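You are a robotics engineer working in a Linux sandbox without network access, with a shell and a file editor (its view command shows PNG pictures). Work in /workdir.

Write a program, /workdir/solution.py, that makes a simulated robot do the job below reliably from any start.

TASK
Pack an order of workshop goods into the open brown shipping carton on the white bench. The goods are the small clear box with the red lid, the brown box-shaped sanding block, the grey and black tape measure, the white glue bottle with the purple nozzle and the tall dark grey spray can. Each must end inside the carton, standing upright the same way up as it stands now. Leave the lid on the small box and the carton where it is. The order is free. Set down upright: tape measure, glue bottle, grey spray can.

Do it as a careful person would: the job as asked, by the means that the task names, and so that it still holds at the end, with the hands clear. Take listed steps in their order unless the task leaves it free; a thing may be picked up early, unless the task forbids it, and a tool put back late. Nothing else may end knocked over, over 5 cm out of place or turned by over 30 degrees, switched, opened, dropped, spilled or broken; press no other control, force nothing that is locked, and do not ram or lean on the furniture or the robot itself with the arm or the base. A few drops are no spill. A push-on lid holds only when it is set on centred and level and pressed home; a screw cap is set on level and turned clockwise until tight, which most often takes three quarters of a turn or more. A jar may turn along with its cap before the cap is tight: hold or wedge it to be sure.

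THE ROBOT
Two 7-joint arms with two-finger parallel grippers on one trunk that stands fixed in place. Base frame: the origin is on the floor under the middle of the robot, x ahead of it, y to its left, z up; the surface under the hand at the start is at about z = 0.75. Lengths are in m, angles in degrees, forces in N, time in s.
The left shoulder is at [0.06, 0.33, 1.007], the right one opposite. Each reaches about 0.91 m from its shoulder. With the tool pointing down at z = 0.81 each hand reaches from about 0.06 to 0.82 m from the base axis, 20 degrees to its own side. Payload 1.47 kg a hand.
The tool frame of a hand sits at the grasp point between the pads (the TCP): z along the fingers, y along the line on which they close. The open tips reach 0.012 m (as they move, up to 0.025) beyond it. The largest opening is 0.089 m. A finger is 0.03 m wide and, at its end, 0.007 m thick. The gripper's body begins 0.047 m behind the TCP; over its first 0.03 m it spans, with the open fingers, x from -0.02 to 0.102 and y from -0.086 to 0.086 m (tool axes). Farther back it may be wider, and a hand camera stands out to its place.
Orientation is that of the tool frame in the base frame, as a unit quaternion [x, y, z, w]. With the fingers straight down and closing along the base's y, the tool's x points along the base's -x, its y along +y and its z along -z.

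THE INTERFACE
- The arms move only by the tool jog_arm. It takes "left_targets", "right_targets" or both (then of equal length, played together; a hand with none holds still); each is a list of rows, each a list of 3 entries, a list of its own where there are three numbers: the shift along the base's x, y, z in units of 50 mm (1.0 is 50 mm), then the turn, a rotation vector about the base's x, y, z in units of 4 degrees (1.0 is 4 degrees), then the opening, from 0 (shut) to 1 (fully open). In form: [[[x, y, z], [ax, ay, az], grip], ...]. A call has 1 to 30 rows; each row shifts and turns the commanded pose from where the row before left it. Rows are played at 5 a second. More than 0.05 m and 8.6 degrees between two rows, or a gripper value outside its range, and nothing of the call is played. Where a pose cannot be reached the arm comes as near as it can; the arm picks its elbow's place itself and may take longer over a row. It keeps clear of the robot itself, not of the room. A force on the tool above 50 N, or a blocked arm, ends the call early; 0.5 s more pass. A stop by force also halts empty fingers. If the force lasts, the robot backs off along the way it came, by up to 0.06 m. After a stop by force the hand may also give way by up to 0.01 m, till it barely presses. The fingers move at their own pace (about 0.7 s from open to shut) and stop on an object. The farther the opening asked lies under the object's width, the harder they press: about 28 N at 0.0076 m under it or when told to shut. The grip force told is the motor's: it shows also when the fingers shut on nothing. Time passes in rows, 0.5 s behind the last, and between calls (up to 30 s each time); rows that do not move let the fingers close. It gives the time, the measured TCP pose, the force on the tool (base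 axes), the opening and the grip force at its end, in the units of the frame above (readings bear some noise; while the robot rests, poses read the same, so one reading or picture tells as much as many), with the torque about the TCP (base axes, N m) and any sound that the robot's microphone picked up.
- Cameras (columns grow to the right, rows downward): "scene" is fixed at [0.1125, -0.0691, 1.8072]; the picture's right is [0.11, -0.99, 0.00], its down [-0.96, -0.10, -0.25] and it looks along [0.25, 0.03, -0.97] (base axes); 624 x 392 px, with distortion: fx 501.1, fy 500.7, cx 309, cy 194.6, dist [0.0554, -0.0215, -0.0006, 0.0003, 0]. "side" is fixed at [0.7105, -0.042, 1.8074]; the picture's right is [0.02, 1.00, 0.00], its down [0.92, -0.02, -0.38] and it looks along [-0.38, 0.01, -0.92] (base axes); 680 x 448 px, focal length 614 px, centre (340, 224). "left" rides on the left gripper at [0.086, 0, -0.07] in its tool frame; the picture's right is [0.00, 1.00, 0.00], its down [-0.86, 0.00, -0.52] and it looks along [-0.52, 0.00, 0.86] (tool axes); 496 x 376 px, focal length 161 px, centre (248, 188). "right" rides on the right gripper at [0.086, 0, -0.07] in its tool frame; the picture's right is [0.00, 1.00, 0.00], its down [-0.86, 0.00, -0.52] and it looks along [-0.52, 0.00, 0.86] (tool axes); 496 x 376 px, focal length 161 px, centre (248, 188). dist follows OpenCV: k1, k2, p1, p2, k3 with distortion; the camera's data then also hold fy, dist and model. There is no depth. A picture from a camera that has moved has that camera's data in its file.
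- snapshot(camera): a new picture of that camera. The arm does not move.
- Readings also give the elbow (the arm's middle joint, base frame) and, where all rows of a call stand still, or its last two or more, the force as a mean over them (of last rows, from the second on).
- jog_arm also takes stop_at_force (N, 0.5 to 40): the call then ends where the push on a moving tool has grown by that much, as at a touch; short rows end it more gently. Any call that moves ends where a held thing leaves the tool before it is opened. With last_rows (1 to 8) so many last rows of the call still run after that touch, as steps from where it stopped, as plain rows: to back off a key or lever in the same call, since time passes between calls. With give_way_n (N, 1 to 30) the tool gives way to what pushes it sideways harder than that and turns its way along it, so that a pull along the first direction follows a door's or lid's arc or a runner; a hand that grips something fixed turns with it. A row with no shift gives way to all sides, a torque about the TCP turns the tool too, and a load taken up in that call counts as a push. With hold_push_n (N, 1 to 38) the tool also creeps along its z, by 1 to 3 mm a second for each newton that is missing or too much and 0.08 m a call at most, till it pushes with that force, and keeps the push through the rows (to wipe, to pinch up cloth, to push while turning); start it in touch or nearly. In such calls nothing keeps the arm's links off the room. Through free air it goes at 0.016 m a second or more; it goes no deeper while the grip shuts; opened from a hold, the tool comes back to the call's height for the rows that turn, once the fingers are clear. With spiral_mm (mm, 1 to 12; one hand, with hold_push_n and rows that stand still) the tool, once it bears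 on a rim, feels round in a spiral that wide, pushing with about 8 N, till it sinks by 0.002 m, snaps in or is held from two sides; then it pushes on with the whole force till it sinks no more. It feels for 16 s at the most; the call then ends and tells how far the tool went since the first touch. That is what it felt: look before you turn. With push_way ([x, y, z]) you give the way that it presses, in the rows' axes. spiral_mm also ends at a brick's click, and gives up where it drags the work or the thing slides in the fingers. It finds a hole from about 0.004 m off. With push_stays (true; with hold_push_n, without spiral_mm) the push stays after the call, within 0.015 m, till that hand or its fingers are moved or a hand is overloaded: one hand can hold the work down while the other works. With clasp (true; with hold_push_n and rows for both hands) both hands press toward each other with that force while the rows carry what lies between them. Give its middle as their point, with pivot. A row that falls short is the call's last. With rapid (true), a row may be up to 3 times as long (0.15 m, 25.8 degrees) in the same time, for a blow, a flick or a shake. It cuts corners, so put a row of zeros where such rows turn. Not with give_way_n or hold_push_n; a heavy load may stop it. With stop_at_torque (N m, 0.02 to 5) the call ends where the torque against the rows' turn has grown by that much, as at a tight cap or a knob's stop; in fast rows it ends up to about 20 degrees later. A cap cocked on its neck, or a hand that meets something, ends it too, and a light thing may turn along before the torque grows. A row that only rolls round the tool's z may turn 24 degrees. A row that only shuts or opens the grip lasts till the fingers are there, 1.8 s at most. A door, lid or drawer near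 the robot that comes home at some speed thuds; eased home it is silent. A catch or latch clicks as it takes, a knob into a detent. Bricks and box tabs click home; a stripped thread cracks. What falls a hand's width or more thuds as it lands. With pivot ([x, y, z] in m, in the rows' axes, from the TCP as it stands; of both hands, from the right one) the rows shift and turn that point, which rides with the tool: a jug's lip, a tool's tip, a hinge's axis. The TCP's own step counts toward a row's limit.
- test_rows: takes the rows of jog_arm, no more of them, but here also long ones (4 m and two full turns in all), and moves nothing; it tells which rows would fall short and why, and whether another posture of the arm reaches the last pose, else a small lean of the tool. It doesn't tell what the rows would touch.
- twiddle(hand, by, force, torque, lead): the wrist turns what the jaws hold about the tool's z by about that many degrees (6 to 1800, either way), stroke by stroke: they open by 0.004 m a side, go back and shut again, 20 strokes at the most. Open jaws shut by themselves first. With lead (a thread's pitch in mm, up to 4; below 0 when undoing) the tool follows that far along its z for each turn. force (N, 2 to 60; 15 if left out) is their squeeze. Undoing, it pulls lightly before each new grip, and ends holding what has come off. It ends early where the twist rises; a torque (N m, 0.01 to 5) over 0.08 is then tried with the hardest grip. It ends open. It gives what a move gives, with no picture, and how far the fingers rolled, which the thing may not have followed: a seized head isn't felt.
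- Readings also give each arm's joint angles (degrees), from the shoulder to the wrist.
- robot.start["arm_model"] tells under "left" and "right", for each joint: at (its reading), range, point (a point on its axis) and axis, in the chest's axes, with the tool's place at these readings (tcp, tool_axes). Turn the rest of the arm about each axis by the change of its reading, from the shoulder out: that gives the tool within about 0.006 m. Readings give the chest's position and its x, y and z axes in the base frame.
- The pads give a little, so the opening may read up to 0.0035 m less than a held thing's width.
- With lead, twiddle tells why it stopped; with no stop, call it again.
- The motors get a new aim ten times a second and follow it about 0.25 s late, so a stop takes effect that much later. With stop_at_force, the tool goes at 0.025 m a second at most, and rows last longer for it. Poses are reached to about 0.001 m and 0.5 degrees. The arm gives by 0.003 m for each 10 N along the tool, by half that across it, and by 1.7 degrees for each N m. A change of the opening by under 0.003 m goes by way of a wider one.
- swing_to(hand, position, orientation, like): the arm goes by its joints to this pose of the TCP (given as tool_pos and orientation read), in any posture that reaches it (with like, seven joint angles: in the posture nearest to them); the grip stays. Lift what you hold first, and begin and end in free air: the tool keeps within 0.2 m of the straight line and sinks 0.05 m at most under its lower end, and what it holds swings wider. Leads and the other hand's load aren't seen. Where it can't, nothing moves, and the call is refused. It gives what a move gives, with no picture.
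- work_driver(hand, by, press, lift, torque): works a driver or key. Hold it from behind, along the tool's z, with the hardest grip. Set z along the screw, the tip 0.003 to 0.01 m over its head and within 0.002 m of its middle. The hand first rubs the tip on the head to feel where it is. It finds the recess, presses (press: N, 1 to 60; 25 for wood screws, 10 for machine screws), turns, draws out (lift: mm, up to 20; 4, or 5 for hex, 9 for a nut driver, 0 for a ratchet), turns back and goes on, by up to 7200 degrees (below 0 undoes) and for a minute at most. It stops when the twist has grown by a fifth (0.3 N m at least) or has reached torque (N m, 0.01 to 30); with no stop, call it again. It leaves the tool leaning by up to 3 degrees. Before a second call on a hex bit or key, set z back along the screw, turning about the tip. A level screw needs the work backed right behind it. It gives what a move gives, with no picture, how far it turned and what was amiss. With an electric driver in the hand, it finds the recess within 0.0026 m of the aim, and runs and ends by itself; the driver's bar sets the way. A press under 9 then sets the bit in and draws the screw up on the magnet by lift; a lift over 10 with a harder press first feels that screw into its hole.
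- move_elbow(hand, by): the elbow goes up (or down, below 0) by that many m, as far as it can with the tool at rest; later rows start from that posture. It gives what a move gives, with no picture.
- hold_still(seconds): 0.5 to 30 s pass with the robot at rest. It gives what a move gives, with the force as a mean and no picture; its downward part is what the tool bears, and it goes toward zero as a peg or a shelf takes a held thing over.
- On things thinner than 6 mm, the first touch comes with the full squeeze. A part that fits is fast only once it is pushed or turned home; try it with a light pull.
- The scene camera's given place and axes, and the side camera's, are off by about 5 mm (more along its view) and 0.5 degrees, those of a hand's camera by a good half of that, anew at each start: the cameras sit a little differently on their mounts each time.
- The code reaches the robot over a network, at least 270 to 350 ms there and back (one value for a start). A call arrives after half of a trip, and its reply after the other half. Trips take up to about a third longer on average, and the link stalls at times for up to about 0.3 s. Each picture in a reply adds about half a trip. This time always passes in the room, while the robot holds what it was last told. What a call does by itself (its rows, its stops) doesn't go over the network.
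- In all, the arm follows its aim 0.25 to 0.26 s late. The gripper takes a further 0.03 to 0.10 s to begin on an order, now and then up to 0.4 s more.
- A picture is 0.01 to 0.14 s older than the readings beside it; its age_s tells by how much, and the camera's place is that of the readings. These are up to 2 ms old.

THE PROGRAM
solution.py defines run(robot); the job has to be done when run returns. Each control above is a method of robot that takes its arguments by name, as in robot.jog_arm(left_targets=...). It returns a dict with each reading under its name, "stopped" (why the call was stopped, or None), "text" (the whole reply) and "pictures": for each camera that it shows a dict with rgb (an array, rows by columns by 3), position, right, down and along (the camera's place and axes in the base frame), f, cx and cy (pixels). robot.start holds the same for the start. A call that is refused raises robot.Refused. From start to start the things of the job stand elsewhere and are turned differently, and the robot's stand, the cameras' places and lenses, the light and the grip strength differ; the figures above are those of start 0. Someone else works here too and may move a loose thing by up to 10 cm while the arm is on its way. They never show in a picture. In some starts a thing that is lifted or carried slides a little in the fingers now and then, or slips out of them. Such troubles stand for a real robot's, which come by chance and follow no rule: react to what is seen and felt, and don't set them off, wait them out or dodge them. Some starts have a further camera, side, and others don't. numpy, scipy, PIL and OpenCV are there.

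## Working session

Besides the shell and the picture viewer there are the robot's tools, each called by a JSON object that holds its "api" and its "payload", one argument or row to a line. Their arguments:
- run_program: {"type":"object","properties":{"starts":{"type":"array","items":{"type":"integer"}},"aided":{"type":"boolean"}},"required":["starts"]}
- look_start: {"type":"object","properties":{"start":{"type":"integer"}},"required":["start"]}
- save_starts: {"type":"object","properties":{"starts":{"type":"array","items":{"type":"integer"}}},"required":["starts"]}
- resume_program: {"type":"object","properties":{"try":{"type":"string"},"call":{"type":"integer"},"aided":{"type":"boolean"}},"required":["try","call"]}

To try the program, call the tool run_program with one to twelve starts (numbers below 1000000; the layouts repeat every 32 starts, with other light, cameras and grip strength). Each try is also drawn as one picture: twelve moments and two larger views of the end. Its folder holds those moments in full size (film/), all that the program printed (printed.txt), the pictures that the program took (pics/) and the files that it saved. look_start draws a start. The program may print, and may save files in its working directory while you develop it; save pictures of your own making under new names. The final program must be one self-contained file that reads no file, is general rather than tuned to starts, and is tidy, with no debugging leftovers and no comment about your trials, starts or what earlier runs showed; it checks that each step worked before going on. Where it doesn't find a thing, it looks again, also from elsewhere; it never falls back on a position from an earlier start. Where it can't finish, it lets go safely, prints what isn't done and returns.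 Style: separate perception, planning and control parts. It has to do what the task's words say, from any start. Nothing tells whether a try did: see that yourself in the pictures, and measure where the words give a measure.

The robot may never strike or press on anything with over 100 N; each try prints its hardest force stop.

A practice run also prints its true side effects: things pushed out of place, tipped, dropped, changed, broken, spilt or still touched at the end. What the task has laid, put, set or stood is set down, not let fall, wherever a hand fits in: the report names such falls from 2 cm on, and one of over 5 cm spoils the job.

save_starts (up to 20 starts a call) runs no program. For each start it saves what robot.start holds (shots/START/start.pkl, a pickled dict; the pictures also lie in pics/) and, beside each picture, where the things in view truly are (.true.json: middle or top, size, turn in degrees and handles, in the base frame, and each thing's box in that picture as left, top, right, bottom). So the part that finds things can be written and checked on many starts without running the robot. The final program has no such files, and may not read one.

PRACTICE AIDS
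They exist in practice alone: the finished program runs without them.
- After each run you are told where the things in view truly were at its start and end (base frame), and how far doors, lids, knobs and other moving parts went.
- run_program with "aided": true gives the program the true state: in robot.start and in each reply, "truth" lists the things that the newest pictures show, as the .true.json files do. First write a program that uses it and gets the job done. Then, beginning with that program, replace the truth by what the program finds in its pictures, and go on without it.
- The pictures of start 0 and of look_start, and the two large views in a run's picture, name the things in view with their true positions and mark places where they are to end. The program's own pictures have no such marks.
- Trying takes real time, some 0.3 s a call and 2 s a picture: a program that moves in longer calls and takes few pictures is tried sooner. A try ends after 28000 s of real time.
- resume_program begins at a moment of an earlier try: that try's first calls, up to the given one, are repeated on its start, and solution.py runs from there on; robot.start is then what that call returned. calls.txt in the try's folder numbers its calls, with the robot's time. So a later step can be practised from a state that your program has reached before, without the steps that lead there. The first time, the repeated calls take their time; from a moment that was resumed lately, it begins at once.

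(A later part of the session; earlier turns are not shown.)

{"api": "run_program", "payload": {
  "starts": [59,60,61,62,63,67,83,85],
  "aided": true
}}

```text
start 59: the program ran to its end; ended at 1227 s after 420 calls; force stops 0; side effects: primer can is still touched; picture: runs/029_start59/film.png
truly, at the start (base frame, m): peg box middle [0.35, -0.34, 0.78], turned -90.0 degrees; carton top [0.73, -0.212, 0.756], turned -85.0 degrees; sanding block middle [0.386, -0.157, 0.765], turned -49.0 degrees; tape measure middle [0.42, 0.053, 0.783], turned -167.0 degrees; glue bottle middle [0.493, 0.322, 0.837], turned -145.0 degrees; grey primer can middle [0.369, 0.185, 0.857], turned 132.0 degrees; lid middle [0.35, -0.34, 0.809], turned -90.0 degrees; measuring jug middle [0.685, 0.24, 0.822], turned -30.0 degrees; latex dish middle [0.7, 0.065, 0.775], turned -90.0 degrees; open cardboard box middle [0.727, -0.214, 0.86], turned -85.0 degrees; tiny coir wisp middle [0.266, -0.448, 0.754]
truly, at the end (base frame, m): peg box middle [0.776, -0.261, 0.786], turned -71.0 degrees; carton top [0.73, -0.212, 0.756], turned -85.0 degrees; sanding block middle [0.691, -0.129, 0.771], turned -115.0 degrees; tape measure middle [0.691, -0.3, 0.789], turned 65.0 degrees; glue bottle middle [0.778, -0.111, 0.843], turned -114.0 degrees; grey primer can middle [0.588, -0.246, 1.123], turned -37.0 degrees; open cardboard box middle [0.727, -0.214, 0.86], turned -85.0 degrees; lid middle [0.776, -0.261, 0.815], turned -71.0 degrees
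169 Looking again: the sanding block slipped out of the fingers.
231 Looking again: the sanding block slipped out of the fingers.
532 Looking again: the spray can slipped out of the fingers.
1098 Looking again: the spray can slipped out of the fingers.
1226 ts), pace)
           ~~~~~~~~~~~~~~^^^^^^^^^^^^^^^^^^^^^^^^^^^^^^^^^^^^^^^^^
  File "solution.py", line 1461, in feel
    return self.follow(hand, poses, pace, stop_at_force=TOUCH_FORCE) is not None
           ~~~~~~~~~~~^^^^^^^^^^^^^^^^^^^^^^^^^^^^^^^^^^^^^^^^^^^^^^
  File "solution.py", line 1457, in follow
    return self.play(hand, zip(shifts, (frames[1:] * frames[:-1].inv()).as_rotvec()), **options)
           ~~~~~~~~~^^^^^^^^^^^^^^^^^^^^^^^^^^^^^^^^^^^^^^^^^^^^^^^^^^^^^^^^^^^^^^^^^^^^^^^^^^^^
  File "solution.py", line 1436, in play
    self.reading = self.robot.jog_arm(**{f"{hand}_targets": rows[first:first + 30]}, **options)
                   ~~~~~~~~~~~~~~~~~~^^^^^^^^^^^^^^^^^^^^^^^^^^^^^^^^^^^^^^^^^^^^^^^^^^^^^^^^^^
  File "solution.py", line 1974, in g
    if _N[0]>_MAX: raise SystemExit('call limit')
                   ^^^^^^^^^^^^^^^^^^^^^^^^^^^^^^
SystemExit: call limit

start 60: the program ran to its end; ended at 1226 s after 420 calls; force stops 0; side effects: primer can is still touched; picture: runs/029_start60/film.png
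truly, at the start (base frame, m): peg box middle [0.35, -0.34, 0.78], turned -90.0 degrees; carton top [0.741, -0.213, 0.756], turned -87.0 degrees; sanding block middle [0.484, -0.197, 0.765], turned 85.0 degrees; tape measure middle [0.352, -0.071, 0.783], turned -4.0 degrees; glue bottle middle [0.385, 0.192, 0.837], turned 100.0 degrees; grey primer can middle [0.516, 0.042, 0.857], turned -69.0 degrees; lid middle [0.35, -0.34, 0.809], turned -90.0 degrees; open cardboard box middle [0.738, -0.215, 0.86], turned -87.0 degrees; long coir sheet middle [0.425, -0.529, 0.751], its own corners [[0.226, -0.464, 0.751], [0.228, -0.564, 0.751], [0.622, -0.626, 0.751], [0.629, -0.446, 0.751]], 100% lying open; pale coir ply middle [0.415, -0.529, 0.752], its own corners [[0.246, -0.465, 0.752], [0.249, -0.564, 0.752], [0.582, -0.626, 0.752], [0.587, -0.443, 0.752]], 100% lying open; tiny coir wisp middle [0.266, -0.448, 0.754]; measuring jug middle [0.685, 0.24, 0.822], turned -30.0 degrees; latex dish middle [0.7, 0.065, 0.775], turned -90.0 degrees
truly, at the end (base frame, m): peg box middle [0.765, -0.275, 0.786], turned -42.0 degrees; carton top [0.742, -0.214, 0.756], turned -87.0 degrees; sanding block middle [0.708, -0.128, 0.771], turned 63.0 degrees; tape measure middle [0.786, -0.144, 0.789], turned -117.0 degrees; glue bottle middle [0.824, -0.211, 0.843], turned -29.0 degrees; grey primer can middle [0.53, -0.325, 1.183], turned 112.0 degrees
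583 Looking again: the spray can slipped out of the fingers.
884 Looking again: the spray can slipped out of the fingers.
1011 Looking again: the spray can slipped out of the fingers.
1109 Looking again: the spray can slipped out of the fingers.
1226 ^^^^^^^^^^^^^^^^^
  File "solution.py", line 1551, in travel
    self.body.follow(hand, self.planner.route(hand, self.body.pose(hand), goal, held, dip)[0], CAREFUL)
    ~~~~~~~~~~~~~~~~^^^^^^^^^^^^^^^^^^^^^^^^^^^^^^^^^^^^^^^^^^^^^^^^^^^^^^^^^^^^^^^^^^^^^^^^^^^^^^^^^^^
  File "solution.py", line 1457, in follow
    return self.play(hand, zip(shifts, (frames[1:] * frames[:-1].inv()).as_rotvec()), **options)
           ~~~~~~~~~^^^^^^^^^^^^^^^^^^^^^^^^^^^^^^^^^^^^^^^^^^^^^^^^^^^^^^^^^^^^^^^^^^^^^^^^^^^^
  File "solution.py", line 1436, in play
    self.reading = self.robot.jog_arm(**{f"{hand}_targets": rows[first:first + 30]}, **options)
                   ~~~~~~~~~~~~~~~~~~^^^^^^^^^^^^^^^^^^^^^^^^^^^^^^^^^^^^^^^^^^^^^^^^^^^^^^^^^^
  File "solution.py", line 1974, in g
    if _N[0]>_MAX: raise SystemExit('call limit')
                   ^^^^^^^^^^^^^^^^^^^^^^^^^^^^^^
SystemExit: call limit

start 61: the program ran to its end; ended at 437 s after 148 calls; force stops 0; side effects: none; picture: runs/029_start61/film.png
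truly, at the start (base frame, m): peg box middle [0.35, -0.34, 0.78], turned -90.0 degrees; carton top [0.654, -0.212, 0.756], turned 96.0 degrees; sanding block middle [0.402, -0.153, 0.765], turned 128.0 degrees; tape measure middle [0.363, 0.005, 0.783], turned 41.0 degrees; glue bottle middle [0.413, 0.391, 0.837], turned -166.0 degrees; grey primer can middle [0.384, 0.245, 0.857], turned 93.0 degrees; lid middle [0.35, -0.34, 0.809], turned -90.0 degrees; open cardboard box middle [0.657, -0.21, 0.86], turned 96.0 degrees; tiny coir wisp middle [0.266, -0.448, 0.754]; measuring jug middle [0.685, 0.24, 0.822], turned -30.0 degrees; latex dish middle [0.7, 0.065, 0.775], turned -90.0 degrees; pale coir ply middle [0.415, -0.529, 0.752], its own corners [[0.246, -0.465, 0.752], [0.249, -0.564, 0.752], [0.582, -0.626, 0.752], [0.587, -0.443, 0.752]], 100% lying open; long coir sheet middle [0.425, -0.529, 0.751], its own corners [[0.226, -0.464, 0.751], [0.228, -0.564, 0.751], [0.622, -0.626, 0.751], [0.629, -0.446, 0.751]], 100% lying open
truly, at the end (base frame, m): peg box middle [0.698, -0.148, 0.786], turned -99.0 degrees; carton top [0.654, -0.212, 0.756], turned 96.0 degrees; sanding block middle [0.635, -0.289, 0.771], turned 66.0 degrees; tape measure middle [0.6, -0.135, 0.789], turned -39.0 degrees; glue bottle middle [0.721, -0.304, 0.843], turned 126.0 degrees; grey primer can middle [0.582, -0.205, 0.863], turned 99.0 degrees; narrow coir offcut middle [0.305, -0.682, 0.753], its own corners [[0.263, -0.677, 0.753], [0.275, -0.709, 0.753], [0.343, -0.685, 0.753], [0.339, -0.658, 0.753]], 100% lying open; pointed coir offcut middle [0.267, -0.682, 0.751], its own corners [[0.189, -0.684, 0.751], [0.189, -0.69, 0.751], [0.347, -0.683, 0.751], [0.342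, -0.654, 0.751]], 100% lying open; pale coir ply middle [0.415, -0.529, 0.752], its own corners [[0.246, -0.465, 0.752], [0.249, -0.564, 0.752], [0.582, -0.626, 0.752], [0.587, -0.443, 0.752]], 100% lying open; tiny coir wisp middle [0.266, -0.448, 0.754]; long coir sheet middle [0.425, -0.529, 0.751], its own corners [[0.226, -0.464, 0.751], [0.228, -0.564, 0.751], [0.622, -0.626, 0.751], [0.629, -0.446, 0.751]], 100% lying open; coir fluff middle [0.237, -0.783, 0.758]; shaggy coir mat middle [0.367, -0.768, 0.751], its own corners [[0.171, -0.732, 0.748], [0.178, -0.805, 0.749], [0.558, -0.811, 0.752], [0.563, -0.726, 0.752]], 100% lying open
275 Looking again: the glue bottle slipped out of the fingers.
437 All goods stand in the carton.

start 62: the program ran to its end; ended at 473 s after 155 calls; force stops 0; side effects: primer can was dropped, not set down; grey primer can was let fall 18 cm into its place; picture: runs/029_start62/film.png
truly, at the start (base frame, m): peg box middle [0.35, -0.29, 0.78], turned -90.0 degrees; carton top [0.686, -0.166, 0.756], turned 75.0 degrees; sanding block middle [0.359, -0.129, 0.765], turned 19.0 degrees; tape measure middle [0.318, 0.002, 0.783], turned 64.0 degrees; glue bottle middle [0.495, 0.205, 0.837], turned 175.0 degrees; grey primer can middle [0.425, 0.05, 0.857], turned -21.0 degrees; lid middle [0.35, -0.29, 0.809], turned -90.0 degrees; latex dish middle [0.7, 0.115, 0.775], turned -90.0 degrees; measuring jug middle [0.685, 0.29, 0.822], turned -30.0 degrees; open cardboard box middle [0.689, -0.165, 0.86], turned 75.0 degrees; tiny coir wisp middle [0.266, -0.398, 0.754]; pale coir ply middle [0.415, -0.479, 0.752], its own corners [[0.246, -0.415, 0.752], [0.249, -0.514, 0.752], [0.582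, -0.576, 0.752], [0.587, -0.393, 0.752]], 100% lying open; long coir sheet middle [0.425, -0.479, 0.751], its own corners [[0.226, -0.414, 0.751], [0.228, -0.514, 0.751], [0.622, -0.576, 0.751], [0.629, -0.396, 0.751]], 100% lying open
truly, at the end (base frame, m): peg box middle [0.744, -0.12, 0.786], turned -119.0 degrees; carton top [0.686, -0.166, 0.756], turned 75.0 degrees; sanding block middle [0.674, -0.258, 0.771], turned 60.0 degrees; tape measure middle [0.651, -0.091, 0.789], turned -29.0 degrees; glue bottle middle [0.621, -0.151, 0.843], turned -75.0 degrees; grey primer can middle [0.605, -0.228, 0.863], turned -175.0 degrees; narrow coir offcut middle [0.305, -0.632, 0.753], its own corners [[0.263, -0.627, 0.753], [0.275, -0.659, 0.753], [0.343, -0.635, 0.753], [0.339, -0.608, 0.753]], 100% lying open; pointed coir offcut middle [0.267, -0.632, 0.751], its own corners [[0.189, -0.634, 0.751], [0.189, -0.64, 0.751], [0.347, -0.633, 0.751], [0.342, -0.604, 0.751]], 100% lying open; coir fluff middle [0.237, -0.733, 0.758]; shaggy coir mat middle [0.367, -0.718, 0.751], its own corners [[0.171, -0.682, 0.748], [0.178, -0.755, 0.749], [0.558, -0.761, 0.752], [0.563, -0.676, 0.752]], 100% lying open; pale coir ply middle [0.415, -0.479, 0.752], its own corners [[0.246, -0.415, 0.752], [0.249, -0.514, 0.752], [0.582, -0.576, 0.752], [0.587, -0.393, 0.752]], 100% lying open; long coir sheet middle [0.425, -0.479, 0.751], its own corners [[0.226, -0.414, 0.751], [0.228, -0.514, 0.751], [0.622, -0.576, 0.751], [0.629, -0.396, 0.751]], 100% lying open; tiny coir wisp middle [0.266, -0.398, 0.754]
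377 Looking again: the spray can slipped out of the fingers.
472 All goods stand in the carton.

start 63: the program ran to its end; ended at 458 s after 147 calls; force stops 0; side effects: none; picture: runs/029_start63/film.png
truly, at the start (base frame, m): peg box middle [0.35, -0.34, 0.78], turned -90.0 degrees; carton top [0.678, -0.212, 0.756], turned 12.0 degrees; sanding block middle [0.384, -0.009, 0.765], turned -11.0 degrees; tape measure middle [0.396, 0.157, 0.783], turned 63.0 degrees; glue bottle middle [0.51, 0.135, 0.837], turned 169.0 degrees; grey primer can middle [0.462, 0.346, 0.857], turned -86.0 degrees; lid middle [0.35, -0.34, 0.809], turned -90.0 degrees; measuring jug middle [0.685, 0.24, 0.822], turned -30.0 degrees; latex dish middle [0.7, 0.065, 0.775], turned -90.0 degrees; open cardboard box middle [0.681, -0.214, 0.86], turned 12.0 degrees; tiny coir wisp middle [0.266, -0.448, 0.754]; pale coir ply middle [0.415, -0.529, 0.752], its own corners [[0.246, -0.465, 0.752], [0.249, -0.564, 0.752], [0.582, -0.626, 0.752], [0.587, -0.443, 0.752]], 100% lying open; long coir sheet middle [0.425, -0.529, 0.751], its own corners [[0.226, -0.464, 0.751], [0.228, -0.564, 0.751], [0.622, -0.626, 0.751], [0.629, -0.446, 0.751]], 100% lying open
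truly, at the end (base frame, m): carton top [0.678, -0.212, 0.756], turned 12.0 degrees; sanding block middle [0.596, -0.19, 0.771], turned -33.0 degrees; tape measure middle [0.609, -0.287, 0.789], turned -138.0 degrees; glue bottle middle [0.763, -0.149, 0.843], turned -141.0 degrees; grey primer can middle [0.68, -0.149, 0.863], turned -134.0 degrees; narrow coir offcut middle [0.305, -0.682, 0.753], its own corners [[0.263, -0.677, 0.753], [0.275, -0.709, 0.753], [0.343, -0.685, 0.753], [0.339, -0.658, 0.753]], 100% lying open; pointed coir offcut middle [0.267, -0.682, 0.751], its own corners [[0.189, -0.684, 0.751], [0.189, -0.69, 0.751], [0.347, -0.683, 0.751], [0.342, -0.654, 0.751]], 100% lying open; pale coir ply middle [0.415, -0.529, 0.752], its own corners [[0.246, -0.465, 0.752], [0.249, -0.564, 0.752], [0.582, -0.626, 0.752], [0.587, -0.443, 0.752]], 100% lying open; tiny coir wisp middle [0.266, -0.448, 0.754]; long coir sheet middle [0.425, -0.529, 0.751], its own corners [[0.226, -0.464, 0.751], [0.228, -0.564, 0.751], [0.622, -0.626, 0.751], [0.629, -0.446, 0.751]], 100% lying open; coir fluff middle [0.237, -0.783, 0.758]; shaggy coir mat middle [0.367, -0.768, 0.751], its own corners [[0.171, -0.732, 0.748], [0.178, -0.805, 0.749], [0.558, -0.811, 0.752], [0.563, -0.726, 0.752]], 100% lying open
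458 All goods stand in the carton.

start 67: the program ran to its end; ended at 579 s after 198 calls; force stops 0; side effects: none; picture: runs/029_start67/film.png
truly, at the start (base frame, m): peg box middle [0.35, -0.29, 0.78], turned -90.0 degrees; carton top [0.677, -0.204, 0.756], turned -170.0 degrees; sanding block middle [0.388, -0.109, 0.765], turned 86.0 degrees; tape measure middle [0.532, 0.094, 0.783], turned -74.0 degrees; glue bottle middle [0.527, 0.432, 0.837], turned -106.0 degrees; grey primer can middle [0.377, 0.065, 0.857], turned -29.0 degrees; lid middle [0.35, -0.29, 0.809], turned -90.0 degrees; open cardboard box middle [0.674, -0.202, 0.86], turned -170.0 degrees; long coir sheet middle [0.425, -0.479, 0.751], its own corners [[0.226, -0.414, 0.751], [0.228, -0.514, 0.751], [0.622, -0.576, 0.751], [0.629, -0.396, 0.751]], 100% lying open; pale coir ply middle [0.415, -0.479, 0.752], its own corners [[0.246, -0.415, 0.752], [0.249, -0.514, 0.752], [0.582, -0.576, 0.752], [0.587, -0.393, 0.752]], 100% lying open; tiny coir wisp middle [0.266, -0.398, 0.754]; measuring jug middle [0.685, 0.29, 0.822], turned -30.0 degrees; latex dish middle [0.7, 0.115, 0.775], turned -90.0 degrees; fine coir wisp middle [0.609, -0.64, 0.754]; narrow coir offcut middle [0.305, -0.632, 0.753], its own corners [[0.263, -0.627, 0.753], [0.275, -0.659, 0.753], [0.343, -0.635, 0.753], [0.339, -0.608, 0.753]], 100% lying open
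truly, at the end (base frame, m): carton top [0.677, -0.204, 0.756], turned -170.0 degrees; sanding block middle [0.611, -0.254, 0.771], turned -125.0 degrees; tape measure middle [0.753, -0.25, 0.789], turned -65.0 degrees; glue bottle middle [0.704, -0.266, 0.843], turned 131.0 degrees; grey primer can middle [0.591, -0.155, 0.863], turned -40.0 degrees; narrow coir offcut middle [0.305, -0.632, 0.753], its own corners [[0.263, -0.627, 0.753], [0.275, -0.659, 0.753], [0.343, -0.635, 0.753], [0.339, -0.608, 0.753]], 100% lying open; pointed coir offcut middle [0.267, -0.632, 0.751], its own corners [[0.189, -0.634, 0.751], [0.189, -0.64, 0.751], [0.347, -0.633, 0.751], [0.342, -0.604, 0.751]], 100% lying open; coir fluff middle [0.237, -0.733, 0.758]; shaggy coir mat middle [0.367, -0.718, 0.751], its own corners [[0.171, -0.682, 0.748], [0.178, -0.755, 0.749], [0.558, -0.761, 0.752], [0.563, -0.676, 0.752]], 100% lying open; pale coir ply middle [0.415, -0.479, 0.752], its own corners [[0.246, -0.415, 0.752], [0.249, -0.514, 0.752], [0.582, -0.576, 0.752], [0.587, -0.393, 0.752]], 100% lying open; long coir sheet middle [0.425, -0.479, 0.751], its own corners [[0.226, -0.414, 0.751], [0.228, -0.514, 0.751], [0.622, -0.576, 0.751], [0.629, -0.396, 0.751]], 100% lying open; tiny coir wisp middle [0.266, -0.398, 0.754]
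158 Looking again: the hand was stopped on its way to the sanding block.
168 Looking again: the sanding block is at another place now.
475 Looking again: the spray can slipped out of the fingers.
578 All goods stand in the carton.

start 83: the program ran to its end; ended at 448 s after 144 calls; force stops 0; side effects: none; picture: runs/029_start83/film.png
truly, at the start (base frame, m): peg box middle [0.35, -0.34, 0.78], turned -90.0 degrees; carton top [0.642, -0.2, 0.756], turned -177.0 degrees; sanding block middle [0.354, -0.183, 0.765], turned -164.0 degrees; tape measure middle [0.324, -0.024, 0.783], turned 141.0 degrees; glue bottle middle [0.345, 0.363, 0.837], turned 128.0 degrees; grey primer can middle [0.321, 0.097, 0.857], turned 51.0 degrees; lid middle [0.35, -0.34, 0.809], turned -90.0 degrees; open cardboard box middle [0.64, -0.197, 0.86], turned -177.0 degrees; tiny coir wisp middle [0.266, -0.448, 0.754]; measuring jug middle [0.685, 0.24, 0.822], turned -30.0 degrees; pale coir ply middle [0.415, -0.529, 0.752], its own corners [[0.246, -0.465, 0.752], [0.249, -0.564, 0.752], [0.582, -0.626, 0.752], [0.587, -0.443, 0.752]], 100% lying open; long coir sheet middle [0.425, -0.529, 0.751], its own corners [[0.226, -0.464, 0.751], [0.228, -0.564, 0.751], [0.622, -0.626, 0.751], [0.629, -0.446, 0.751]], 100% lying open
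truly, at the end (base frame, m): peg box middle [0.59, -0.161, 0.786], turned -12.0 degrees; sanding block middle [0.734, -0.227, 0.771], turned 153.0 degrees; tape measure middle [0.579, -0.265, 0.789], turned 78.0 degrees; glue bottle middle [0.738, -0.128, 0.843], turned 67.0 degrees; grey primer can middle [0.646, -0.273, 0.863], turned 38.0 degrees; narrow coir offcut middle [0.305, -0.682, 0.753], its own corners [[0.263, -0.677, 0.753], [0.275, -0.709, 0.753], [0.343, -0.685, 0.753], [0.339, -0.658, 0.753]], 100% lying open; pointed coir offcut middle [0.267, -0.682, 0.751], its own corners [[0.189, -0.684, 0.751], [0.189, -0.69, 0.751], [0.347, -0.683, 0.751], [0.342, -0.654, 0.751]], 100% lying open; pale coir ply middle [0.415, -0.529, 0.752], its own corners [[0.246, -0.465, 0.752], [0.249, -0.564, 0.752], [0.582, -0.626, 0.752], [0.587, -0.443, 0.752]], 100% lying open; tiny coir wisp middle [0.266, -0.448, 0.754]; long coir sheet middle [0.425, -0.529, 0.751], its own corners [[0.226, -0.464, 0.751], [0.228, -0.564, 0.751], [0.622, -0.626, 0.751], [0.629, -0.446, 0.751]], 100% lying open; coir fluff middle [0.237, -0.783, 0.758]; shaggy coir mat middle [0.367, -0.768, 0.751], its own corners [[0.171, -0.732, 0.748], [0.178, -0.805, 0.749], [0.558, -0.811, 0.752], [0.563, -0.726, 0.752]], 100% lying open
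448 All goods stand in the carton.

start 85: the program ran to its end; ended at 514 s after 172 calls; force stops 0; side effects: none; picture: runs/029_start85/film.png
truly, at the start (base frame, m): peg box middle [0.35, -0.34, 0.78], turned -90.0 degrees; carton top [0.62, -0.151, 0.756], turned -90.0 degrees; sanding block middle [0.417, -0.069, 0.765], turned 77.0 degrees; tape measure middle [0.482, 0.121, 0.783], turned -122.0 degrees; glue bottle middle [0.382, 0.072, 0.837], turned -24.0 degrees; grey primer can middle [0.38, 0.373, 0.857], turned -104.0 degrees; lid middle [0.35, -0.34, 0.809], turned -90.0 degrees; open cardboard box middle [0.617, -0.154, 0.86], turned -90.0 degrees; measuring jug middle [0.685, 0.24, 0.822], turned -30.0 degrees; tiny coir wisp middle [0.266, -0.448, 0.754]; latex dish middle [0.7, 0.066, 0.775], turned -90.0 degrees; pale coir ply middle [0.415, -0.529, 0.752], its own corners [[0.246, -0.465, 0.752], [0.249, -0.564, 0.752], [0.582, -0.626, 0.752], [0.587, -0.443, 0.752]], 100% lying open; long coir sheet middle [0.425, -0.529, 0.751], its own corners [[0.226, -0.464, 0.751], [0.228, -0.564, 0.751], [0.622, -0.626, 0.751], [0.629, -0.446, 0.751]], 100% lying open
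truly, at the end (base frame, m): peg box middle [0.66, -0.103, 0.786], turned -106.0 degrees; carton top [0.62, -0.151, 0.756], turned -90.0 degrees; sanding block middle [0.591, -0.242, 0.771], turned 119.0 degrees; tape measure middle [0.564, -0.071, 0.789], turned 150.0 degrees; glue bottle middle [0.69, -0.253, 0.843], turned -29.0 degrees; grey primer can middle [0.546, -0.139, 0.863], turned -149.0 degrees; narrow coir offcut middle [0.305, -0.682, 0.753], its own corners [[0.263, -0.677, 0.753], [0.275, -0.709, 0.753], [0.343, -0.685, 0.753], [0.339, -0.658, 0.753]], 100% lying open; pointed coir offcut middle [0.267, -0.682, 0.751], its own corners [[0.189, -0.684, 0.751], [0.189, -0.69, 0.751], [0.347, -0.683, 0.751], [0.342, -0.654, 0.751]], 100% lying open; pale coir ply middle [0.415, -0.529, 0.752], its own corners [[0.246, -0.465, 0.752], [0.249, -0.564, 0.752], [0.582, -0.626, 0.752], [0.587, -0.443, 0.752]], 100% lying open; tiny coir wisp middle [0.266, -0.448, 0.754]; long coir sheet middle [0.425, -0.529, 0.751], its own corners [[0.226, -0.464, 0.751], [0.228, -0.564, 0.751], [0.622, -0.626, 0.751], [0.629, -0.446, 0.751]], 100% lying open; coir fluff middle [0.237, -0.783, 0.758]; shaggy coir mat middle [0.367, -0.768, 0.751], its own corners [[0.171, -0.732, 0.748], [0.178, -0.805, 0.749], [0.558, -0.811, 0.752], [0.563, -0.726, 0.752]], 100% lying open
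514 All goods stand in the carton.
```

```bash
cd /workdir; cat dev/lg.sh; cat dev/slides.py; python3 dev/slides.py '029*'; grep -n "next_step\|PRINT\|dip" runs/029_start59/log.txt | cut -c1-260
```

```text
#!/bin/bash
# lg.sh run from to
awk -v a=$2 -v b=$3 '$1>=a && $1<=b' /workdir/runs/$1/log.txt | grep -v "refit\|swi \|look_over\|swing_over\|travel<park\|_carton\|back_up" | sed 's/ cpu.*//; s/ elb 0//; s/stopped in row/STOP/; s/(right hand)://; s/(left hand)://; s/the force on the tool changed.*/force/; s/  */ /g' | cut -c1-${4:-200}
import re,sys,glob
for d in sorted(sum((glob.glob('/workdir/runs/'+a) for a in sys.argv[1:]),[])):
    out=[];cur=("?",0,0);inj=False;z=None
    for l in (open(d+'/log.txt') if glob.glob(d+'/log.txt') else []):
        m=re.search(r'next_step (\w+) (\w+)\(.*? lean (-?\d+) pose \[(.*?)\] -> .*? pose \[(.*?)\]',l)
        if m: cur=(m[2],int(m[3]),float(m[5].split()[2]));inj=False;z=None
        if 'INJECT' in l: inj=True
        m=re.search(r'(?:touch_down<lower|descend<touch_down) \[(.*?)\]',l)
        if m: z=float(m[1].split()[2])
        if 'set_opening<transfer' in l and z: out.append('%s/%d:%+.0f'%(cur[0],cur[1],(z-cur[2])*1000))
        if 'slipped' in l: out.append('%s/%d:%s'%(cur[0],cur[1],'inj' if inj else 'OUT'))
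    print(d.split('/')[-1],' '.join(out))
029_start59 box/0:-1 block/0:OUT block/45:OUT block/0:+19 tape/0:+8 glue/30:+0 can/0:OUT can/60:-1 can/0:+0 can/0:+3 can/0:+13 can/0:OUT can/60:-1
029_start60 box/0:+2 block/0:+6 tape/15:+0 glue/-35:+2 can/0:+1 can/0:-3 can/0:OUT can/0:-3 can/0:+18 can/0:OUT can/0:OUT can/-60:+1 can/0:OUT
029_start61 box/0:+1 block/0:+3 tape/0:+0 glue/-35:OUT glue/-35:+7 can/0:+0
029_start62 box/0:-1 block/0:+6 tape/0:+7 glue/-35:+4 can/0:OUT can/0:-1
029_start63 box/0:+0 block/0:+1 tape/15:+2 glue/-35:+0 can/0:+1 can/0:+0
029_start67 box/0:-1 block/0:+2 tape/0:+0 glue/30:+0 glue/-35:+46 glue/30:+3 can/0:OUT can/0:-1
029_start83 box/0:+0 block/0:+1 block/0:+0 tape/0:+0 glue/-35:+0 can/0:-1
029_start85 box/0:+1 block/45:+1 block/0:+1 tape/0:+1 glue/-35:+0 can/0:+1 can/0:+2
36:51   next_step right box(0.348,-0.338,91)[e -2,2,1] room 25 lean 0 pose [ 0.347 -0.25   0.81  -1.562  0.   ] -> right box(0.776,-0.260,-70)[e 426,80,20] room 16 lean 0 pose [ 0.745 -0.172  0.816  5.058  0.   ] cpu 8.3
70:134   next_step right block(0.383,-0.157,132)[e -3,-0,1] room 25 lean 0 pose [ 0.383 -0.157  0.777 -0.846  0.   ] -> right block(0.693,-0.127,-115)[e 307,30,-66] room 12 lean 0 pose [ 0.693 -0.127  0.783  4.273  0.   ] cpu 3.8
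89:169 PRINT Looking again: the sanding block slipped out of the fingers.
113:190   next_step right block(0.498,-0.150,106)[e -0,-0,1] room 10 lean 45 pose [ 0.488 -0.116  0.779 -1.299  0.785] -> right block(0.450,-0.100,160)[e -48,50,55] room 25 lean 45 pose [ 0.417 -0.088  0.779  5.934  0.785] cpu 0.9
132:226   dip 0.21 cpu 0.0
135:231 PRINT Looking again: the sanding block slipped out of the fingers.
160:252   next_step right block(0.482,-0.135,129)[e -1,-0,1] room 19 lean 0 pose [ 0.482 -0.135  0.777 -0.892  0.   ] -> right block(0.693,-0.127,-115)[e 210,8,-63] room 12 lean 0 pose [ 0.693 -0.127  0.783  4.272  0.   ] cpu 2.6
192:311   next_step right tape(0.415,0.053,-166)[e -5,-0,1] room 25 lean 0 pose [ 0.415  0.053  0.798 -2.901  0.   ] -> right tape(0.690,-0.301,65)[e 270,-354,52] room 11 lean 0 pose [ 0.69  -0.301  0.804  7.414  0.   ] cpu 2.7
221:373   next_step right glue(0.492,0.320,20)[e -1,-2,-15] room 25 lean 30 pose [0.48  0.316 0.85  0.349 0.524] -> right glue(0.777,-0.112,65)[e 284,-434,30] room 18 lean 30 pose [ 0.772 -0.123  0.856  7.414  0.524] cpu 1.4
249:430   next_step right can(0.366,0.185,0)[e -3,-0,0] room 25 lean 0 pose [0.366 0.185 0.932 0.    0.   ] -> right can(0.650,-0.267,-175)[e 281,-452,0] room 9 lean 0 pose [ 0.65  -0.267  0.938  6.366  0.   ] cpu 0.9
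265:457   dip 0.21 cpu 0.0
266:457   dip 0.21 cpu 0.0
299:532 PRINT Looking again: the spray can slipped out of the fingers.
322:554   next_step right can(0.427,-0.235,-16,lying)[e -0,-1,0 tilt90] room 25 lean 60 pose [ 0.422 -0.252  0.779 -1.852 -0.524] -> right can(0.430,0.000,20)[e 3,234,0 tilt90] room 25 lean 60 pose [ 0.429  0.004  0.875 -1.222  1.047] cpu 0.6
338:585   dip 0.21 cpu 0.0
350:606   next_step right can(0.431,0.000,20)[e -0,0,0] room 25 lean 0 pose [0.431 0.    0.932 1.134 0.   ] -> right can(0.677,-0.218,-100)[e 246,-218,0] room 8 lean 0 pose [ 0.677 -0.218  0.938  7.414  0.   ] cpu 0.9
405:735   next_step right can(0.430,-0.001,20)[e 1,-2,0] room 25 lean 0 pose [ 0.43  -0.001  0.932  0.087  0.   ] -> right can(0.648,-0.251,-160)[e 218,-252,0] room 9 lean 0 pose [ 0.648 -0.251  0.938  6.367  0.   ] cpu 0.8
420:758   dip 0.21 cpu 0.0
421:758   dip 0.21 cpu 0.0
465:861   next_step right can(0.450,0.019,20)[e -1,1,0] room 25 lean 0 pose [0.45  0.019 0.932 2.705 0.   ] -> right can(0.656,-0.219,-10)[e 205,-237,0] room 9 lean 0 pose [ 0.656 -0.219  0.938  2.702  0.   ] cpu 1.0
523:990   next_step right can(0.453,0.019,20)[e 2,-1,0] room 25 lean 0 pose [ 0.453  0.019  0.932 -2.007  0.   ] -> right can(0.656,-0.219,35)[e 205,-239,0] room 9 lean 0 pose [ 0.656 -0.219  0.938  3.749  0.   ] cpu 0.7
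575:1098 PRINT Looking again: the spray can slipped out of the fingers.
598:1116   next_step right can(0.403,-0.124,-16,lying)[e -0,-1,0 tilt90] room 25 lean 60 pose [ 0.398 -0.141  0.779 -1.849 -0.524] -> right can(0.430,0.000,20)[e 27,123,0 tilt90] room 25 lean 60 pose [ 0.429  0.004  0.875 -1.222  1.047] cpu 0.9
614:1152   dip 0.21 cpu 0.0
626:1172   next_step right can(0.430,0.001,20)[e 1,-1,0] room 25 lean 0 pose [ 0.43   0.001  0.932 -0.698  0.   ] -> right can(0.679,-0.233,-175)[e 250,-235,0] room 8 lean 0 pose [ 0.679 -0.233  0.938  6.368  0.   ] cpu 1.0
645:1199   dip 0.21 cpu 0.0
646:1199   dip 0.21 cpu 0.0
660:1226 PRINT ts), pace)
```

```bash
cd /workdir; grep -n "next_step\|PRINT\|dip" runs/029_start60/log.txt | cut -c1-260;  grep -n "next_step\|PRINT\|dip" runs/029_start62/log.txt | cut -c1-260
```

```text
36:50   next_step right box(0.350,-0.337,90)[e 0,3,-0] room 25 lean 0 pose [ 0.351 -0.249  0.81  -1.572  0.   ] -> right box(0.764,-0.274,138)[e 414,66,48] room 15 lean 0 pose [ 0.695 -0.212  0.816  5.547  0.   ] cpu 6.6
63:129   next_step right block(0.485,-0.196,85)[e 1,1,-0] room 22 lean 0 pose [ 0.485 -0.196  0.777 -1.666  0.   ] -> right block(0.708,-0.127,63)[e 224,70,-22] room 12 lean 0 pose [ 0.708 -0.127  0.783  4.238  0.   ] cpu 4.4
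94:185   next_step right tape(0.352,-0.069,173)[e 0,2,-3] room 25 lean 15 pose [ 0.352 -0.069  0.798  3.012  0.262] -> right tape(0.786,-0.145,63)[e 434,-74,67] room 14 lean 15 pose [ 0.786 -0.145  0.804  7.38   0.262] cpu 3.2
111:216   dip 0.21 cpu 0.0
112:216   dip 0.21 cpu 0.0
126:249   next_step right glue(0.386,0.194,97)[e 1,2,-3] room 25 lean -35 pose [ 0.387  0.182  0.85  -1.444 -0.611] -> right glue(0.820,-0.211,-27)[e 435,-403,53] room 7 lean -35 pose [ 0.809 -0.205  0.856  2.668 -0.611] cpu 1.8
142:278   dip 0.15 cpu 0.0
143:278   dip 0.15 cpu 0.0
158:318   next_step right can(0.518,0.042,0)[e 2,0,0] room 25 lean 0 pose [ 0.518  0.042  0.932 -2.094  0.   ] -> right can(0.674,-0.311,33)[e 158,-353,0] room 8 lean 0 pose [ 0.674 -0.311  0.938  3.715  0.   ] cpu 0.6
175:348   dip 0.21 cpu 0.0
176:348   dip 0.21 cpu 0.0
216:444   next_step right can(0.470,-0.019,0)[e -0,1,0] room 25 lean 0 pose [ 0.47  -0.019  0.932  1.833  0.   ] -> right can(0.695,-0.326,-87)[e 225,-306,0] room 6 lean 0 pose [ 0.695 -0.326  0.938  1.62   0.   ] cpu 0.8
270:556   next_step right can(0.471,-0.021,0)[e 1,-2,0] room 25 lean 0 pose [ 0.471 -0.021  0.932  2.618  0.   ] -> right can(0.685,-0.326,-57)[e 215,-307,0] room 3 lean 0 pose [ 0.685 -0.326  0.938  2.144  0.   ] cpu 1.5
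287:583 PRINT Looking again: the spray can slipped out of the fingers.
310:600   next_step right can(0.467,-0.022,0)[e 0,1,0] room 25 lean 0 pose [ 0.467 -0.022  0.932  2.618  0.   ] -> right can(0.685,-0.326,-57)[e 218,-303,0] room 3 lean 0 pose [ 0.685 -0.326  0.938  2.141  0.   ] cpu 1.3
363:724   next_step right can(0.469,-0.023,0)[e 3,-0,0] room 25 lean 0 pose [ 0.469 -0.023  0.932 -2.88   0.   ] -> right can(0.696,-0.341,-102)[e 230,-318,0] room 6 lean 0 pose [ 0.696 -0.341  0.938  1.617  0.   ] cpu 0.8
424:855   next_step right can(0.469,-0.023,0)[e 3,-1,0] room 25 lean 0 pose [ 0.469 -0.023  0.932  1.047  0.   ] -> right can(0.696,-0.341,168)[e 230,-319,0] room 6 lean 0 pose [ 0.696 -0.341  0.938  1.617  0.   ] cpu 1.0
441:884 PRINT Looking again: the spray can slipped out of the fingers.
464:902   next_step right can(0.465,-0.021,0)[e 0,1,0] room 25 lean 0 pose [ 0.465 -0.021  0.932  1.047  0.   ] -> right can(0.706,-0.341,168)[e 241,-319,0] room 7 lean 0 pose [ 0.706 -0.341  0.938  1.617  0.   ] cpu 0.8
518:1011 PRINT Looking again: the spray can slipped out of the fingers.
541:1028   next_step right can(0.400,-0.240,29,lying)[e 0,2,0 tilt90] room 25 lean -60 pose [ 0.409 -0.256  0.779  2.072  0.524] -> right can(0.430,0.000,20)[e 30,242,0 tilt90] room 25 lean -60 pose [ 0.429  0.004  0.875  1.92  -1.047] cpu 0.5
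557:1059   dip 0.21 cpu 0.0
569:1080   next_step right can(0.430,0.000,20)[e -0,0,0] room 25 lean 0 pose [0.43  0.    0.932 2.182 0.   ] -> right can(0.697,-0.326,-42)[e 267,-326,0] room 5 lean 0 pose [ 0.697 -0.326  0.938  2.147  0.   ] cpu 1.9
586:1109 PRINT Looking again: the spray can slipped out of the fingers.
609:1128   next_step right can(0.431,0.002,0)[e -0,1,0] room 25 lean 0 pose [0.431 0.002 0.932 2.356 0.   ] -> right can(0.696,-0.326,-57)[e 265,-327,0] room 6 lean 0 pose [ 0.696 -0.326  0.938  2.142  0.   ] cpu 0.7
654:1226 PRINT ^^^^^^^^^^^^^^^^^
656:    self.body.follow(hand, self.planner.route(hand, self.body.pose(hand), goal, held, dip)[0], CAREFUL)
36:52   next_step right box(0.347,-0.290,90)[e -3,-0,0] room 25 lean 0 pose [ 0.347 -0.378  0.81  -1.57   0.   ] -> right box(0.742,-0.121,-120)[e 392,169,-30] room 13 lean 0 pose [ 0.696 -0.202  0.816  4.197  0.   ] cpu 8.1
67:133   next_step right block(0.359,-0.131,-161)[e 0,-2,-0] room 25 lean 0 pose [ 0.359 -0.131  0.777  0.327  0.   ] -> right block(0.673,-0.258,60)[e 314,-129,41] room 12 lean 0 pose [ 0.673 -0.258  0.783  7.338  0.   ] cpu 4.6
98:191   next_step right tape(0.319,0.002,61)[e 1,-0,-3] room 23 lean 0 pose [0.326 0.015 0.798 1.066 0.   ] -> right tape(0.646,-0.089,-30)[e 328,-91,86] room 15 lean 0 pose [ 0.659 -0.097  0.804  5.767  0.   ] cpu 2.8
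115:217   dip 0.08 cpu 0.0
116:217   dip 0.08 cpu 0.0
129:247   next_step right glue(0.496,0.203,8)[e 1,-2,13] room 25 lean -35 pose [ 0.484  0.202  0.85  -3.005 -0.611] -> right glue(0.621,-0.152,105)[e 126,-357,-70] room 10 lean -35 pose [ 0.624 -0.164  0.856  4.982 -0.611] cpu 1.8
145:277   dip 0.21 cpu 0.0
146:277   dip 0.21 cpu 0.0
164:318   next_step right can(0.425,0.049,0)[e -0,-1,0] room 25 lean 0 pose [0.425 0.049 0.932 2.88  0.   ] -> right can(0.595,-0.225,-15)[e 170,-275,0] room 18 lean 0 pose [ 0.595 -0.225  0.938  2.888  0.   ] cpu 0.8
180:345   dip 0.21 cpu 0.0
181:345   dip 0.21 cpu 0.0
195:377 PRINT Looking again: the spray can slipped out of the fingers.
218:396   next_step right can(0.616,-0.225,0)[e -1,-1,0] room 11 lean 0 pose [ 0.616 -0.225  0.938  0.524  0.   ] -> right can(0.605,-0.228,165)[e -12,-4,0] room 18 lean 0 pose [ 0.605 -0.228  0.938  6.547  0.   ] cpu 0.7
237:430   dip 0.08 cpu 0.0
251:454   next_step none cpu 0.0
269:464   next_step none cpu 0.0
272:472 PRINT All goods stand in the carton.
```

```bash
cd /workdir; dev/lg.sh 029_start59 430 735 190
```

```text
430 pic 39 right transfer<take<pack
430 next_step right can(0.366,0.185,0)[e -3,-0,0] room 25 lean 0 pose [0.366 0.185 0.932 0. 0. ] -> right can(0.650,-0.267,-175)[e 281,-452,0] room 9 lean 0 pose [ 0.65 -0.267 0.938 6.366 0.
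437 jog r travel<hover [0.334 0.132 1.196] [ 0. -0.] w 0.0848 F [-0.9, -0.6, 0.3] 
439 pic 40 right hover<close_on<transfer
439 nearby can(0.361,0.191,0)[e -8,6,0] q0.49 c0.7
439 jog r reach_down<home_in [0.36 0.191 1.01 ] [-0. -0.] w 0.0848 F [-0.8, -0.3, 0.2] elb 1 
449 pic 41 right home_in<close_on<transfer
449 nearby can(0.365,0.185,0)[e -4,0,0] q0.42 c0.8
449 jog r reach_down<close_on [0.366 0.186 0.931] [ 0. -0.] w 0.0848 F [-0.3, -0.7, -0.3] 
455 pic 42 right close_on<transfer<take
455 has_moved False can(0.365,0.185,0)[e -4,0,0] q0.60 c0.8
455 jog r set_opening<close_on [0.366 0.185 0.931] [ 0. -0.] w 0.0517 F [-0.4, 0.0, 0.2] 
457 dip 0.21
457 dip 0.21
457 jog r rise<lift [0.364 0.186 0.986] [-0. 0.] w 0.0517 F [0.9, -0.1, -2.4] 
459 jog r travel<lift [0.41 0.119 0.988] [-0. 0.] w 0.0517 F [0.5, -0.9, -1.8] 
461 jog r rise<lift [0.39 0.094 1.196] [ 0. -0.] w 0.0517 F [-0.3, -0.4, -3.7] 
464 jog r travel<set_down [ 0.592 -0.275 1.197] [4. 0.] w 0.0512 F [-0.2, 0.3, -3.4] elb 1 
468 pic 43 right place_is_free<set_down<transfer
468 jog r touch_down<lower [ 0.63 -0.269 1.156] [5. 0.] w 0.0512 F [1.4, 0.1, -2.3] elb 1 STOP 9 force
473 jog r touch_down<lower [ 0.628 -0.268 1.157] [5. 0.] w 0.0512 F [0.8, 0.3, 0.2] elb 1 STOP 5 force
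474 jog r rise<set_down [ 0.593 -0.273 1.198] [ 5. -0.] w 0.0512 F [-0.2, 0.2, -3.6] elb 1 
476 jog r travel<set_down [ 0.587 -0.231 1.196] [ 5. -0.] w 0.0512 F [0.2, -0.2, -2.8] elb 1 
478 pic 44 right place_is_free<set_down<transfer
478 jog r touch_down<lower [ 0.619 -0.224 1.159] [5. 0.] w 0.0512 F [-0.5, -0.3, -2.4] elb 1 STOP 8 force
482 jog r touch_down<lower [ 0.621 -0.226 1.158] [ 5. -0.] w 0.0512 F [0.8, 0.6, -2.3] elb 1 STOP 4 force
484 jog r rise<set_down [ 0.586 -0.233 1.197] [5. 0.] w 0.0512 F [-0.2, 0.3, -3.4] elb 1 
486 jog r travel<set_down [ 0.591 -0.244 1.197] [141. 0.] w 0.0512 F [-0.7, 0.0, -3.2] elb 1 
493 jog r travel<set_down [ 0.591 -0.245 1.197] [155. 0.] w 0.0512 F [-0.1, 0.7, -2.9] elb 1 
494 pic 45 right place_is_free<set_down<transfer
494 jog r touch_down<lower [ 0.62 -0.24 1.159] [155. 0.] w 0.0512 F [-0.7, -0.3, -1.8] elb 1 STOP 8 force
498 jog r touch_down<lower [ 0.624 -0.241 1.159] [155. 0.] w 0.0512 F [-0.2, 0.6, -2.5] elb 1 STOP 5 force
500 jog r rise<set_down [ 0.589 -0.245 1.198] [155. -0.] w 0.0512 F [0.1, 0.4, -3.0] elb 1 
502 jog r travel<set_down [ 0.588 -0.246 1.198] [17. -0.] w 0.0481 F [0.6, -0.6, -3.3] 
509 jog r travel<set_down [ 0.588 -0.246 1.198] [-126. -0.] w 0.0481 F [-0.6, 0.1, -2.6] elb 2 
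516 jog r travel<set_down [ 0.589 -0.246 1.199] [-145. -0.] w 0.0481 F [-0.6, -0.3, -2.9] elb 2 
518 pic 46 right place_is_free<set_down<transfer
518 jog r touch_down<lower [ 0.618 -0.242 1.166] [-145. 0.] w 0.0481 F [-0.4, -0.5, -2.3] elb 2 STOP 7 force
522 jog r touch_down<lower [ 0.616 -0.241 1.166] [-145. -0.] w 0.0475 F [0.0, 0.0, -2.8] elb 2 STOP 5 force
524 jog r rise<set_down [ 0.59 -0.246 1.195] [-145. 0.] w 0.0475 F [0.1, 0.3, -3.3] elb 2 
525 jog r rise<travel [ 0.526 -0.256 1.259] [-145. 0.] w 0.0475 F [-0.8, 0.3, -3.2] elb 2 
528 jog r travel<put_back [ 0.444 -0.057 1.256] [-62. 0.] w 0.0 F [-0.5, 0.7, -0.1] elb 1 STOP 21 the held thing left the tool; the comm
532 PRINT Looking again: the spray can slipped out of the fingers.
554 nearby box(0.776,-0.262,-72)[e -1,-1,-1] q0.67 c4.0
554 nearby block(0.692,-0.132,-115)[e -0,-3,0] q0.65 c2.7
554 nearby tape(0.692,-0.300,62)[e 1,-0,-3] q0.64 c2.9
554 nearby glue(0.777,-0.110,65)[e -1,1,-1] q0.63 c2.4
554 find can(0.427,-0.235,-16,lying)[e -0,-1,0 tilt90] q0.79 c2.7
554 next_step right can(0.427,-0.235,-16,lying)[e -0,-1,0 tilt90] room 25 lean 60 pose [ 0.422 -0.252 0.779 -1.852 -0.524] -> right can(0.430,0.000,20)[e 3,234,0 tilt90] room 25 lean 60 pose
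566 jog r travel<hover [ 0.422 -0.251 1.044] [-106. -30.] w 0.0848 F [-0.3, 0.4, 0.6] elb 1 
568 pic 51 right hover<close_on<transfer
568 nearby can(0.428,-0.232,-16,lying)[e 1,2,0 tilt90] q0.70 c0.6
568 jog r reach_down<home_in [ 0.422 -0.249 0.858] [-106. -30.] w 0.0848 F [1.0, 0.5, 0.1] 
578 pic 52 right home_in<close_on<transfer
578 nearby can(0.428,-0.232,-16,lying)[e 1,2,0 tilt90] q0.61 c0.7
578 jog r reach_down<close_on [ 0.424 -0.249 0.78 ] [-107. -30.] w 0.0848 F [-0.1, 0.7, -0.7] 
583 pic 53 right close_on<transfer<take
583 has_moved False can(0.428,-0.232,-16,lying)[e 1,2,0 tilt90] q0.24 c0.7
583 jog r set_opening<close_on [ 0.424 -0.249 0.78 ] [-106. -30.] w 0.0515 F [0.9, 1.4, 0.7] 
585 dip 0.21
585 jog r rise<lift [ 0.422 -0.251 0.833] [-106. -30.] w 0.0515 F [0.8, -0.1, -3.0] 
587 jog r travel<set_down [0.423 0.018 0.932] [-70. 60.] w 0.0515 F [0.0, 1.1, -3.1] elb 6 
592 pic 54 right place_is_free<set_down<transfer
592 jog r touch_down<lower [0.426 0.014 0.896] [-70. 60.] w 0.0515 F [-0.6, 0.6, -3.1] elb 6 
596 jog r touch_down<lower [0.429 0.004 0.874] [-70. 60.] w 0.0515 F [-0.2, 0.1, -2.0] elb 6 STOP 20 force
601 jog r set_opening<transfer [0.429 0.005 0.874] [-70. 60.] w 0.0668 F [-0.4, 0.0, 0.0] elb 6 
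602 jog r rise<transfer [0.423 0.019 1.139] [-70. 60.] w 0.0668 F [-0.2, 0.1, 0.0] elb 2 
606 pic 55 right transfer<take<pack
606 next_step right can(0.431,0.000,20)[e -0,0,0] room 25 lean 0 pose [0.431 0. 0.932 1.134 0. ] -> right can(0.677,-0.218,-100)[e 246,-218,0] room 8 lean 0 pose [ 0.677 -0.218 0.938 7.414 0
611 jog r travel<hover [0.431 0. 1.197] [65. -0.] w 0.0848 F [-0.1, 0.7, 0.3] 
613 pic 56 right hover<close_on<transfer
613 nearby can(0.427,-0.009,20)[e -4,-9,0] q0.46 c0.8
613 jog r reach_down<home_in [ 0.425 -0.009 1.01 ] [65. 0.] w 0.0848 F [0.3, -0.1, 0.3] 
623 pic 57 right home_in<close_on<transfer
623 nearby can(0.431,0.000,20)[e -0,0,0] q0.59 c0.7
623 jog r reach_down<close_on [0.432 0. 0.932] [65. -0.] w 0.0848 F [0.3, -0.2, 0.3] 
628 pic 58 right close_on<transfer<take
628 has_moved False can(0.431,0.000,20)[e -0,0,0] q0.68 c0.8
628 jog r set_opening<close_on [0.432 0.001 0.933] [65. -0.] w 0.0519 F [-0.3, 0.2, 0.1] 
631 jog r rise<lift [0.43 0.001 1.194] [65. -0.] w 0.0511 F [0.1, 0.1, -2.3] 
634 jog r travel<set_down [ 0.591 -0.233 1.198] [65. -0.] w 0.0511 F [-0.1, 0.1, -3.5] elb 1 
638 pic 59 right place_is_free<set_down<transfer
638 nearby tape(0.695,-0.302,69)[e 4,-2,4] q0.62 c1.0
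638 jog r touch_down<lower [ 0.619 -0.228 1.157] [65. 0.] w 0.0511 F [0.4, -0.8, -2.1] elb 1 STOP 9 force
643 jog r touch_down<lower [ 0.623 -0.228 1.157] [65. 0.] w 0.0511 F [-0.2, -0.3, -2.1] elb 1 STOP 6 force
645 jog r rise<set_down [ 0.589 -0.234 1.197] [65. -0.] w 0.0511 F [0.1, 1.1, -3.5] elb 1 
647 jog r travel<set_down [ 0.589 -0.248 1.196] [-55. -0.] w 0.0511 F [-0.8, 0.3, -3.6] elb 2 
653 pic 60 right place_is_free<set_down<transfer
653 jog r touch_down<lower [ 0.625 -0.242 1.157] [-55. 0.] w 0.0511 F [-0.5, -0.5, -3.2] elb 2 STOP 8 force
657 jog r touch_down<lower [ 0.624 -0.24 1.157] [-56. -0.] w 0.0511 F [-1.0, -0.7, -2.3] elb 2 STOP 5 force
659 jog r rise<set_down [ 0.591 -0.248 1.197] [-55. -0.] w 0.0511 F [-0.8, -0.5, -3.5] elb 2 
661 jog r travel<set_down [ 0.589 -0.248 1.196] [82. 0.] w 0.0511 F [-0.8, -0.7, -3.0] 
668 jog r travel<set_down [ 0.589 -0.247 1.197] [125. 0.] w 0.0511 F [-0.1, -0.3, -2.5] 
671 pic 61 right place_is_free<set_down<transfer
671 jog r touch_down<lower [ 0.624 -0.242 1.157] [125. -0.] w 0.0511 F [0.1, -0.6, -2.2] STOP 8 force
675 jog r touch_down<lower [ 0.624 -0.242 1.157] [125. -0.] w 0.0511 F [0.1, -0.3, -2.3] STOP 5 force
677 jog r rise<set_down [ 0.587 -0.247 1.196] [124. 0.] w 0.0511 F [-0.6, 0.0, -2.9] elb 1 
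678 jog r travel<set_down [ 0.59 -0.247 1.197] [-13. -0.] w 0.0511 F [-0.3, 0.6, -2.3] elb 1 
685 jog r travel<set_down [ 0.589 -0.247 1.198] [-145. -0.] w 0.0511 F [0.4, -0.7, -2.7] elb 2 
692 pic 62 right place_is_free<set_down<transfer
692 jog r touch_down<lower [ 0.623 -0.241 1.157] [-145. -0.] w 0.0511 F [-0.4, 0.1, -2.4] elb 2 STOP 8 force
696 jog r touch_down<lower [ 0.624 -0.241 1.157] [-146. 0.] w 0.0511 F [0.6, -0.6, -1.1] elb 2 STOP 3 force
698 jog r rise<set_down [ 0.59 -0.248 1.198] [-145. 0.] w 0.0511 F [1.4, -0.5, -2.6] elb 2 
700 jog r rise<travel [ 0.523 -0.257 1.257] [-145. -0.] w 0.0511 F [-0.8, -0.7, -2.5] elb 2 
702 jog r travel<put_back [ 0.463 -0.089 1.258] [-8. 0.] w 0.0511 F [-0.1, 0.0, -2.4] 
709 jog r travel<put_back [ 0.43 -0. 1.198] [65. 0.] w 0.0511 F [0.3, -0.4, -2.6] 
713 jog r touch_down<lower [ 0.431 -0. 0.954] [65. -0.] w 0.0511 F [-0.4, 0.8, -3.3] 
724 jog r touch_down<lower [0.43 0.001 0.937] [65. -0.] w 0.0511 F [0.3, -0.2, -1.7] STOP 15 force
728 jog r touch_down<lower [ 0.43 -0.001 0.938] [65. 0.] w 0.0511 F [0.7, -0.4, -2.3] STOP 5 force
730 jog r set_opening<transfer [ 0.43 -0. 0.938] [65. 0.] w 0.0666 F [-0.1, 0.9, 1.2] 
731 jog r rise<transfer [0.43 0. 1.196] [65. -0.] w 0.0666 F [0.1, 0.4, 0.7] 
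735 pic 63 right transfer<take<pack
735 next_step right can(0.430,-0.001,20)[e 1,-2,0] room 25 lean 0 pose [ 0.43 -0.001 0.932 0.087 0. ] -> right can(0.648,-0.251,-160)[e 218,-252,0] room 9 lean 0 pose [ 0.648 -0.251 0.938 6.
```

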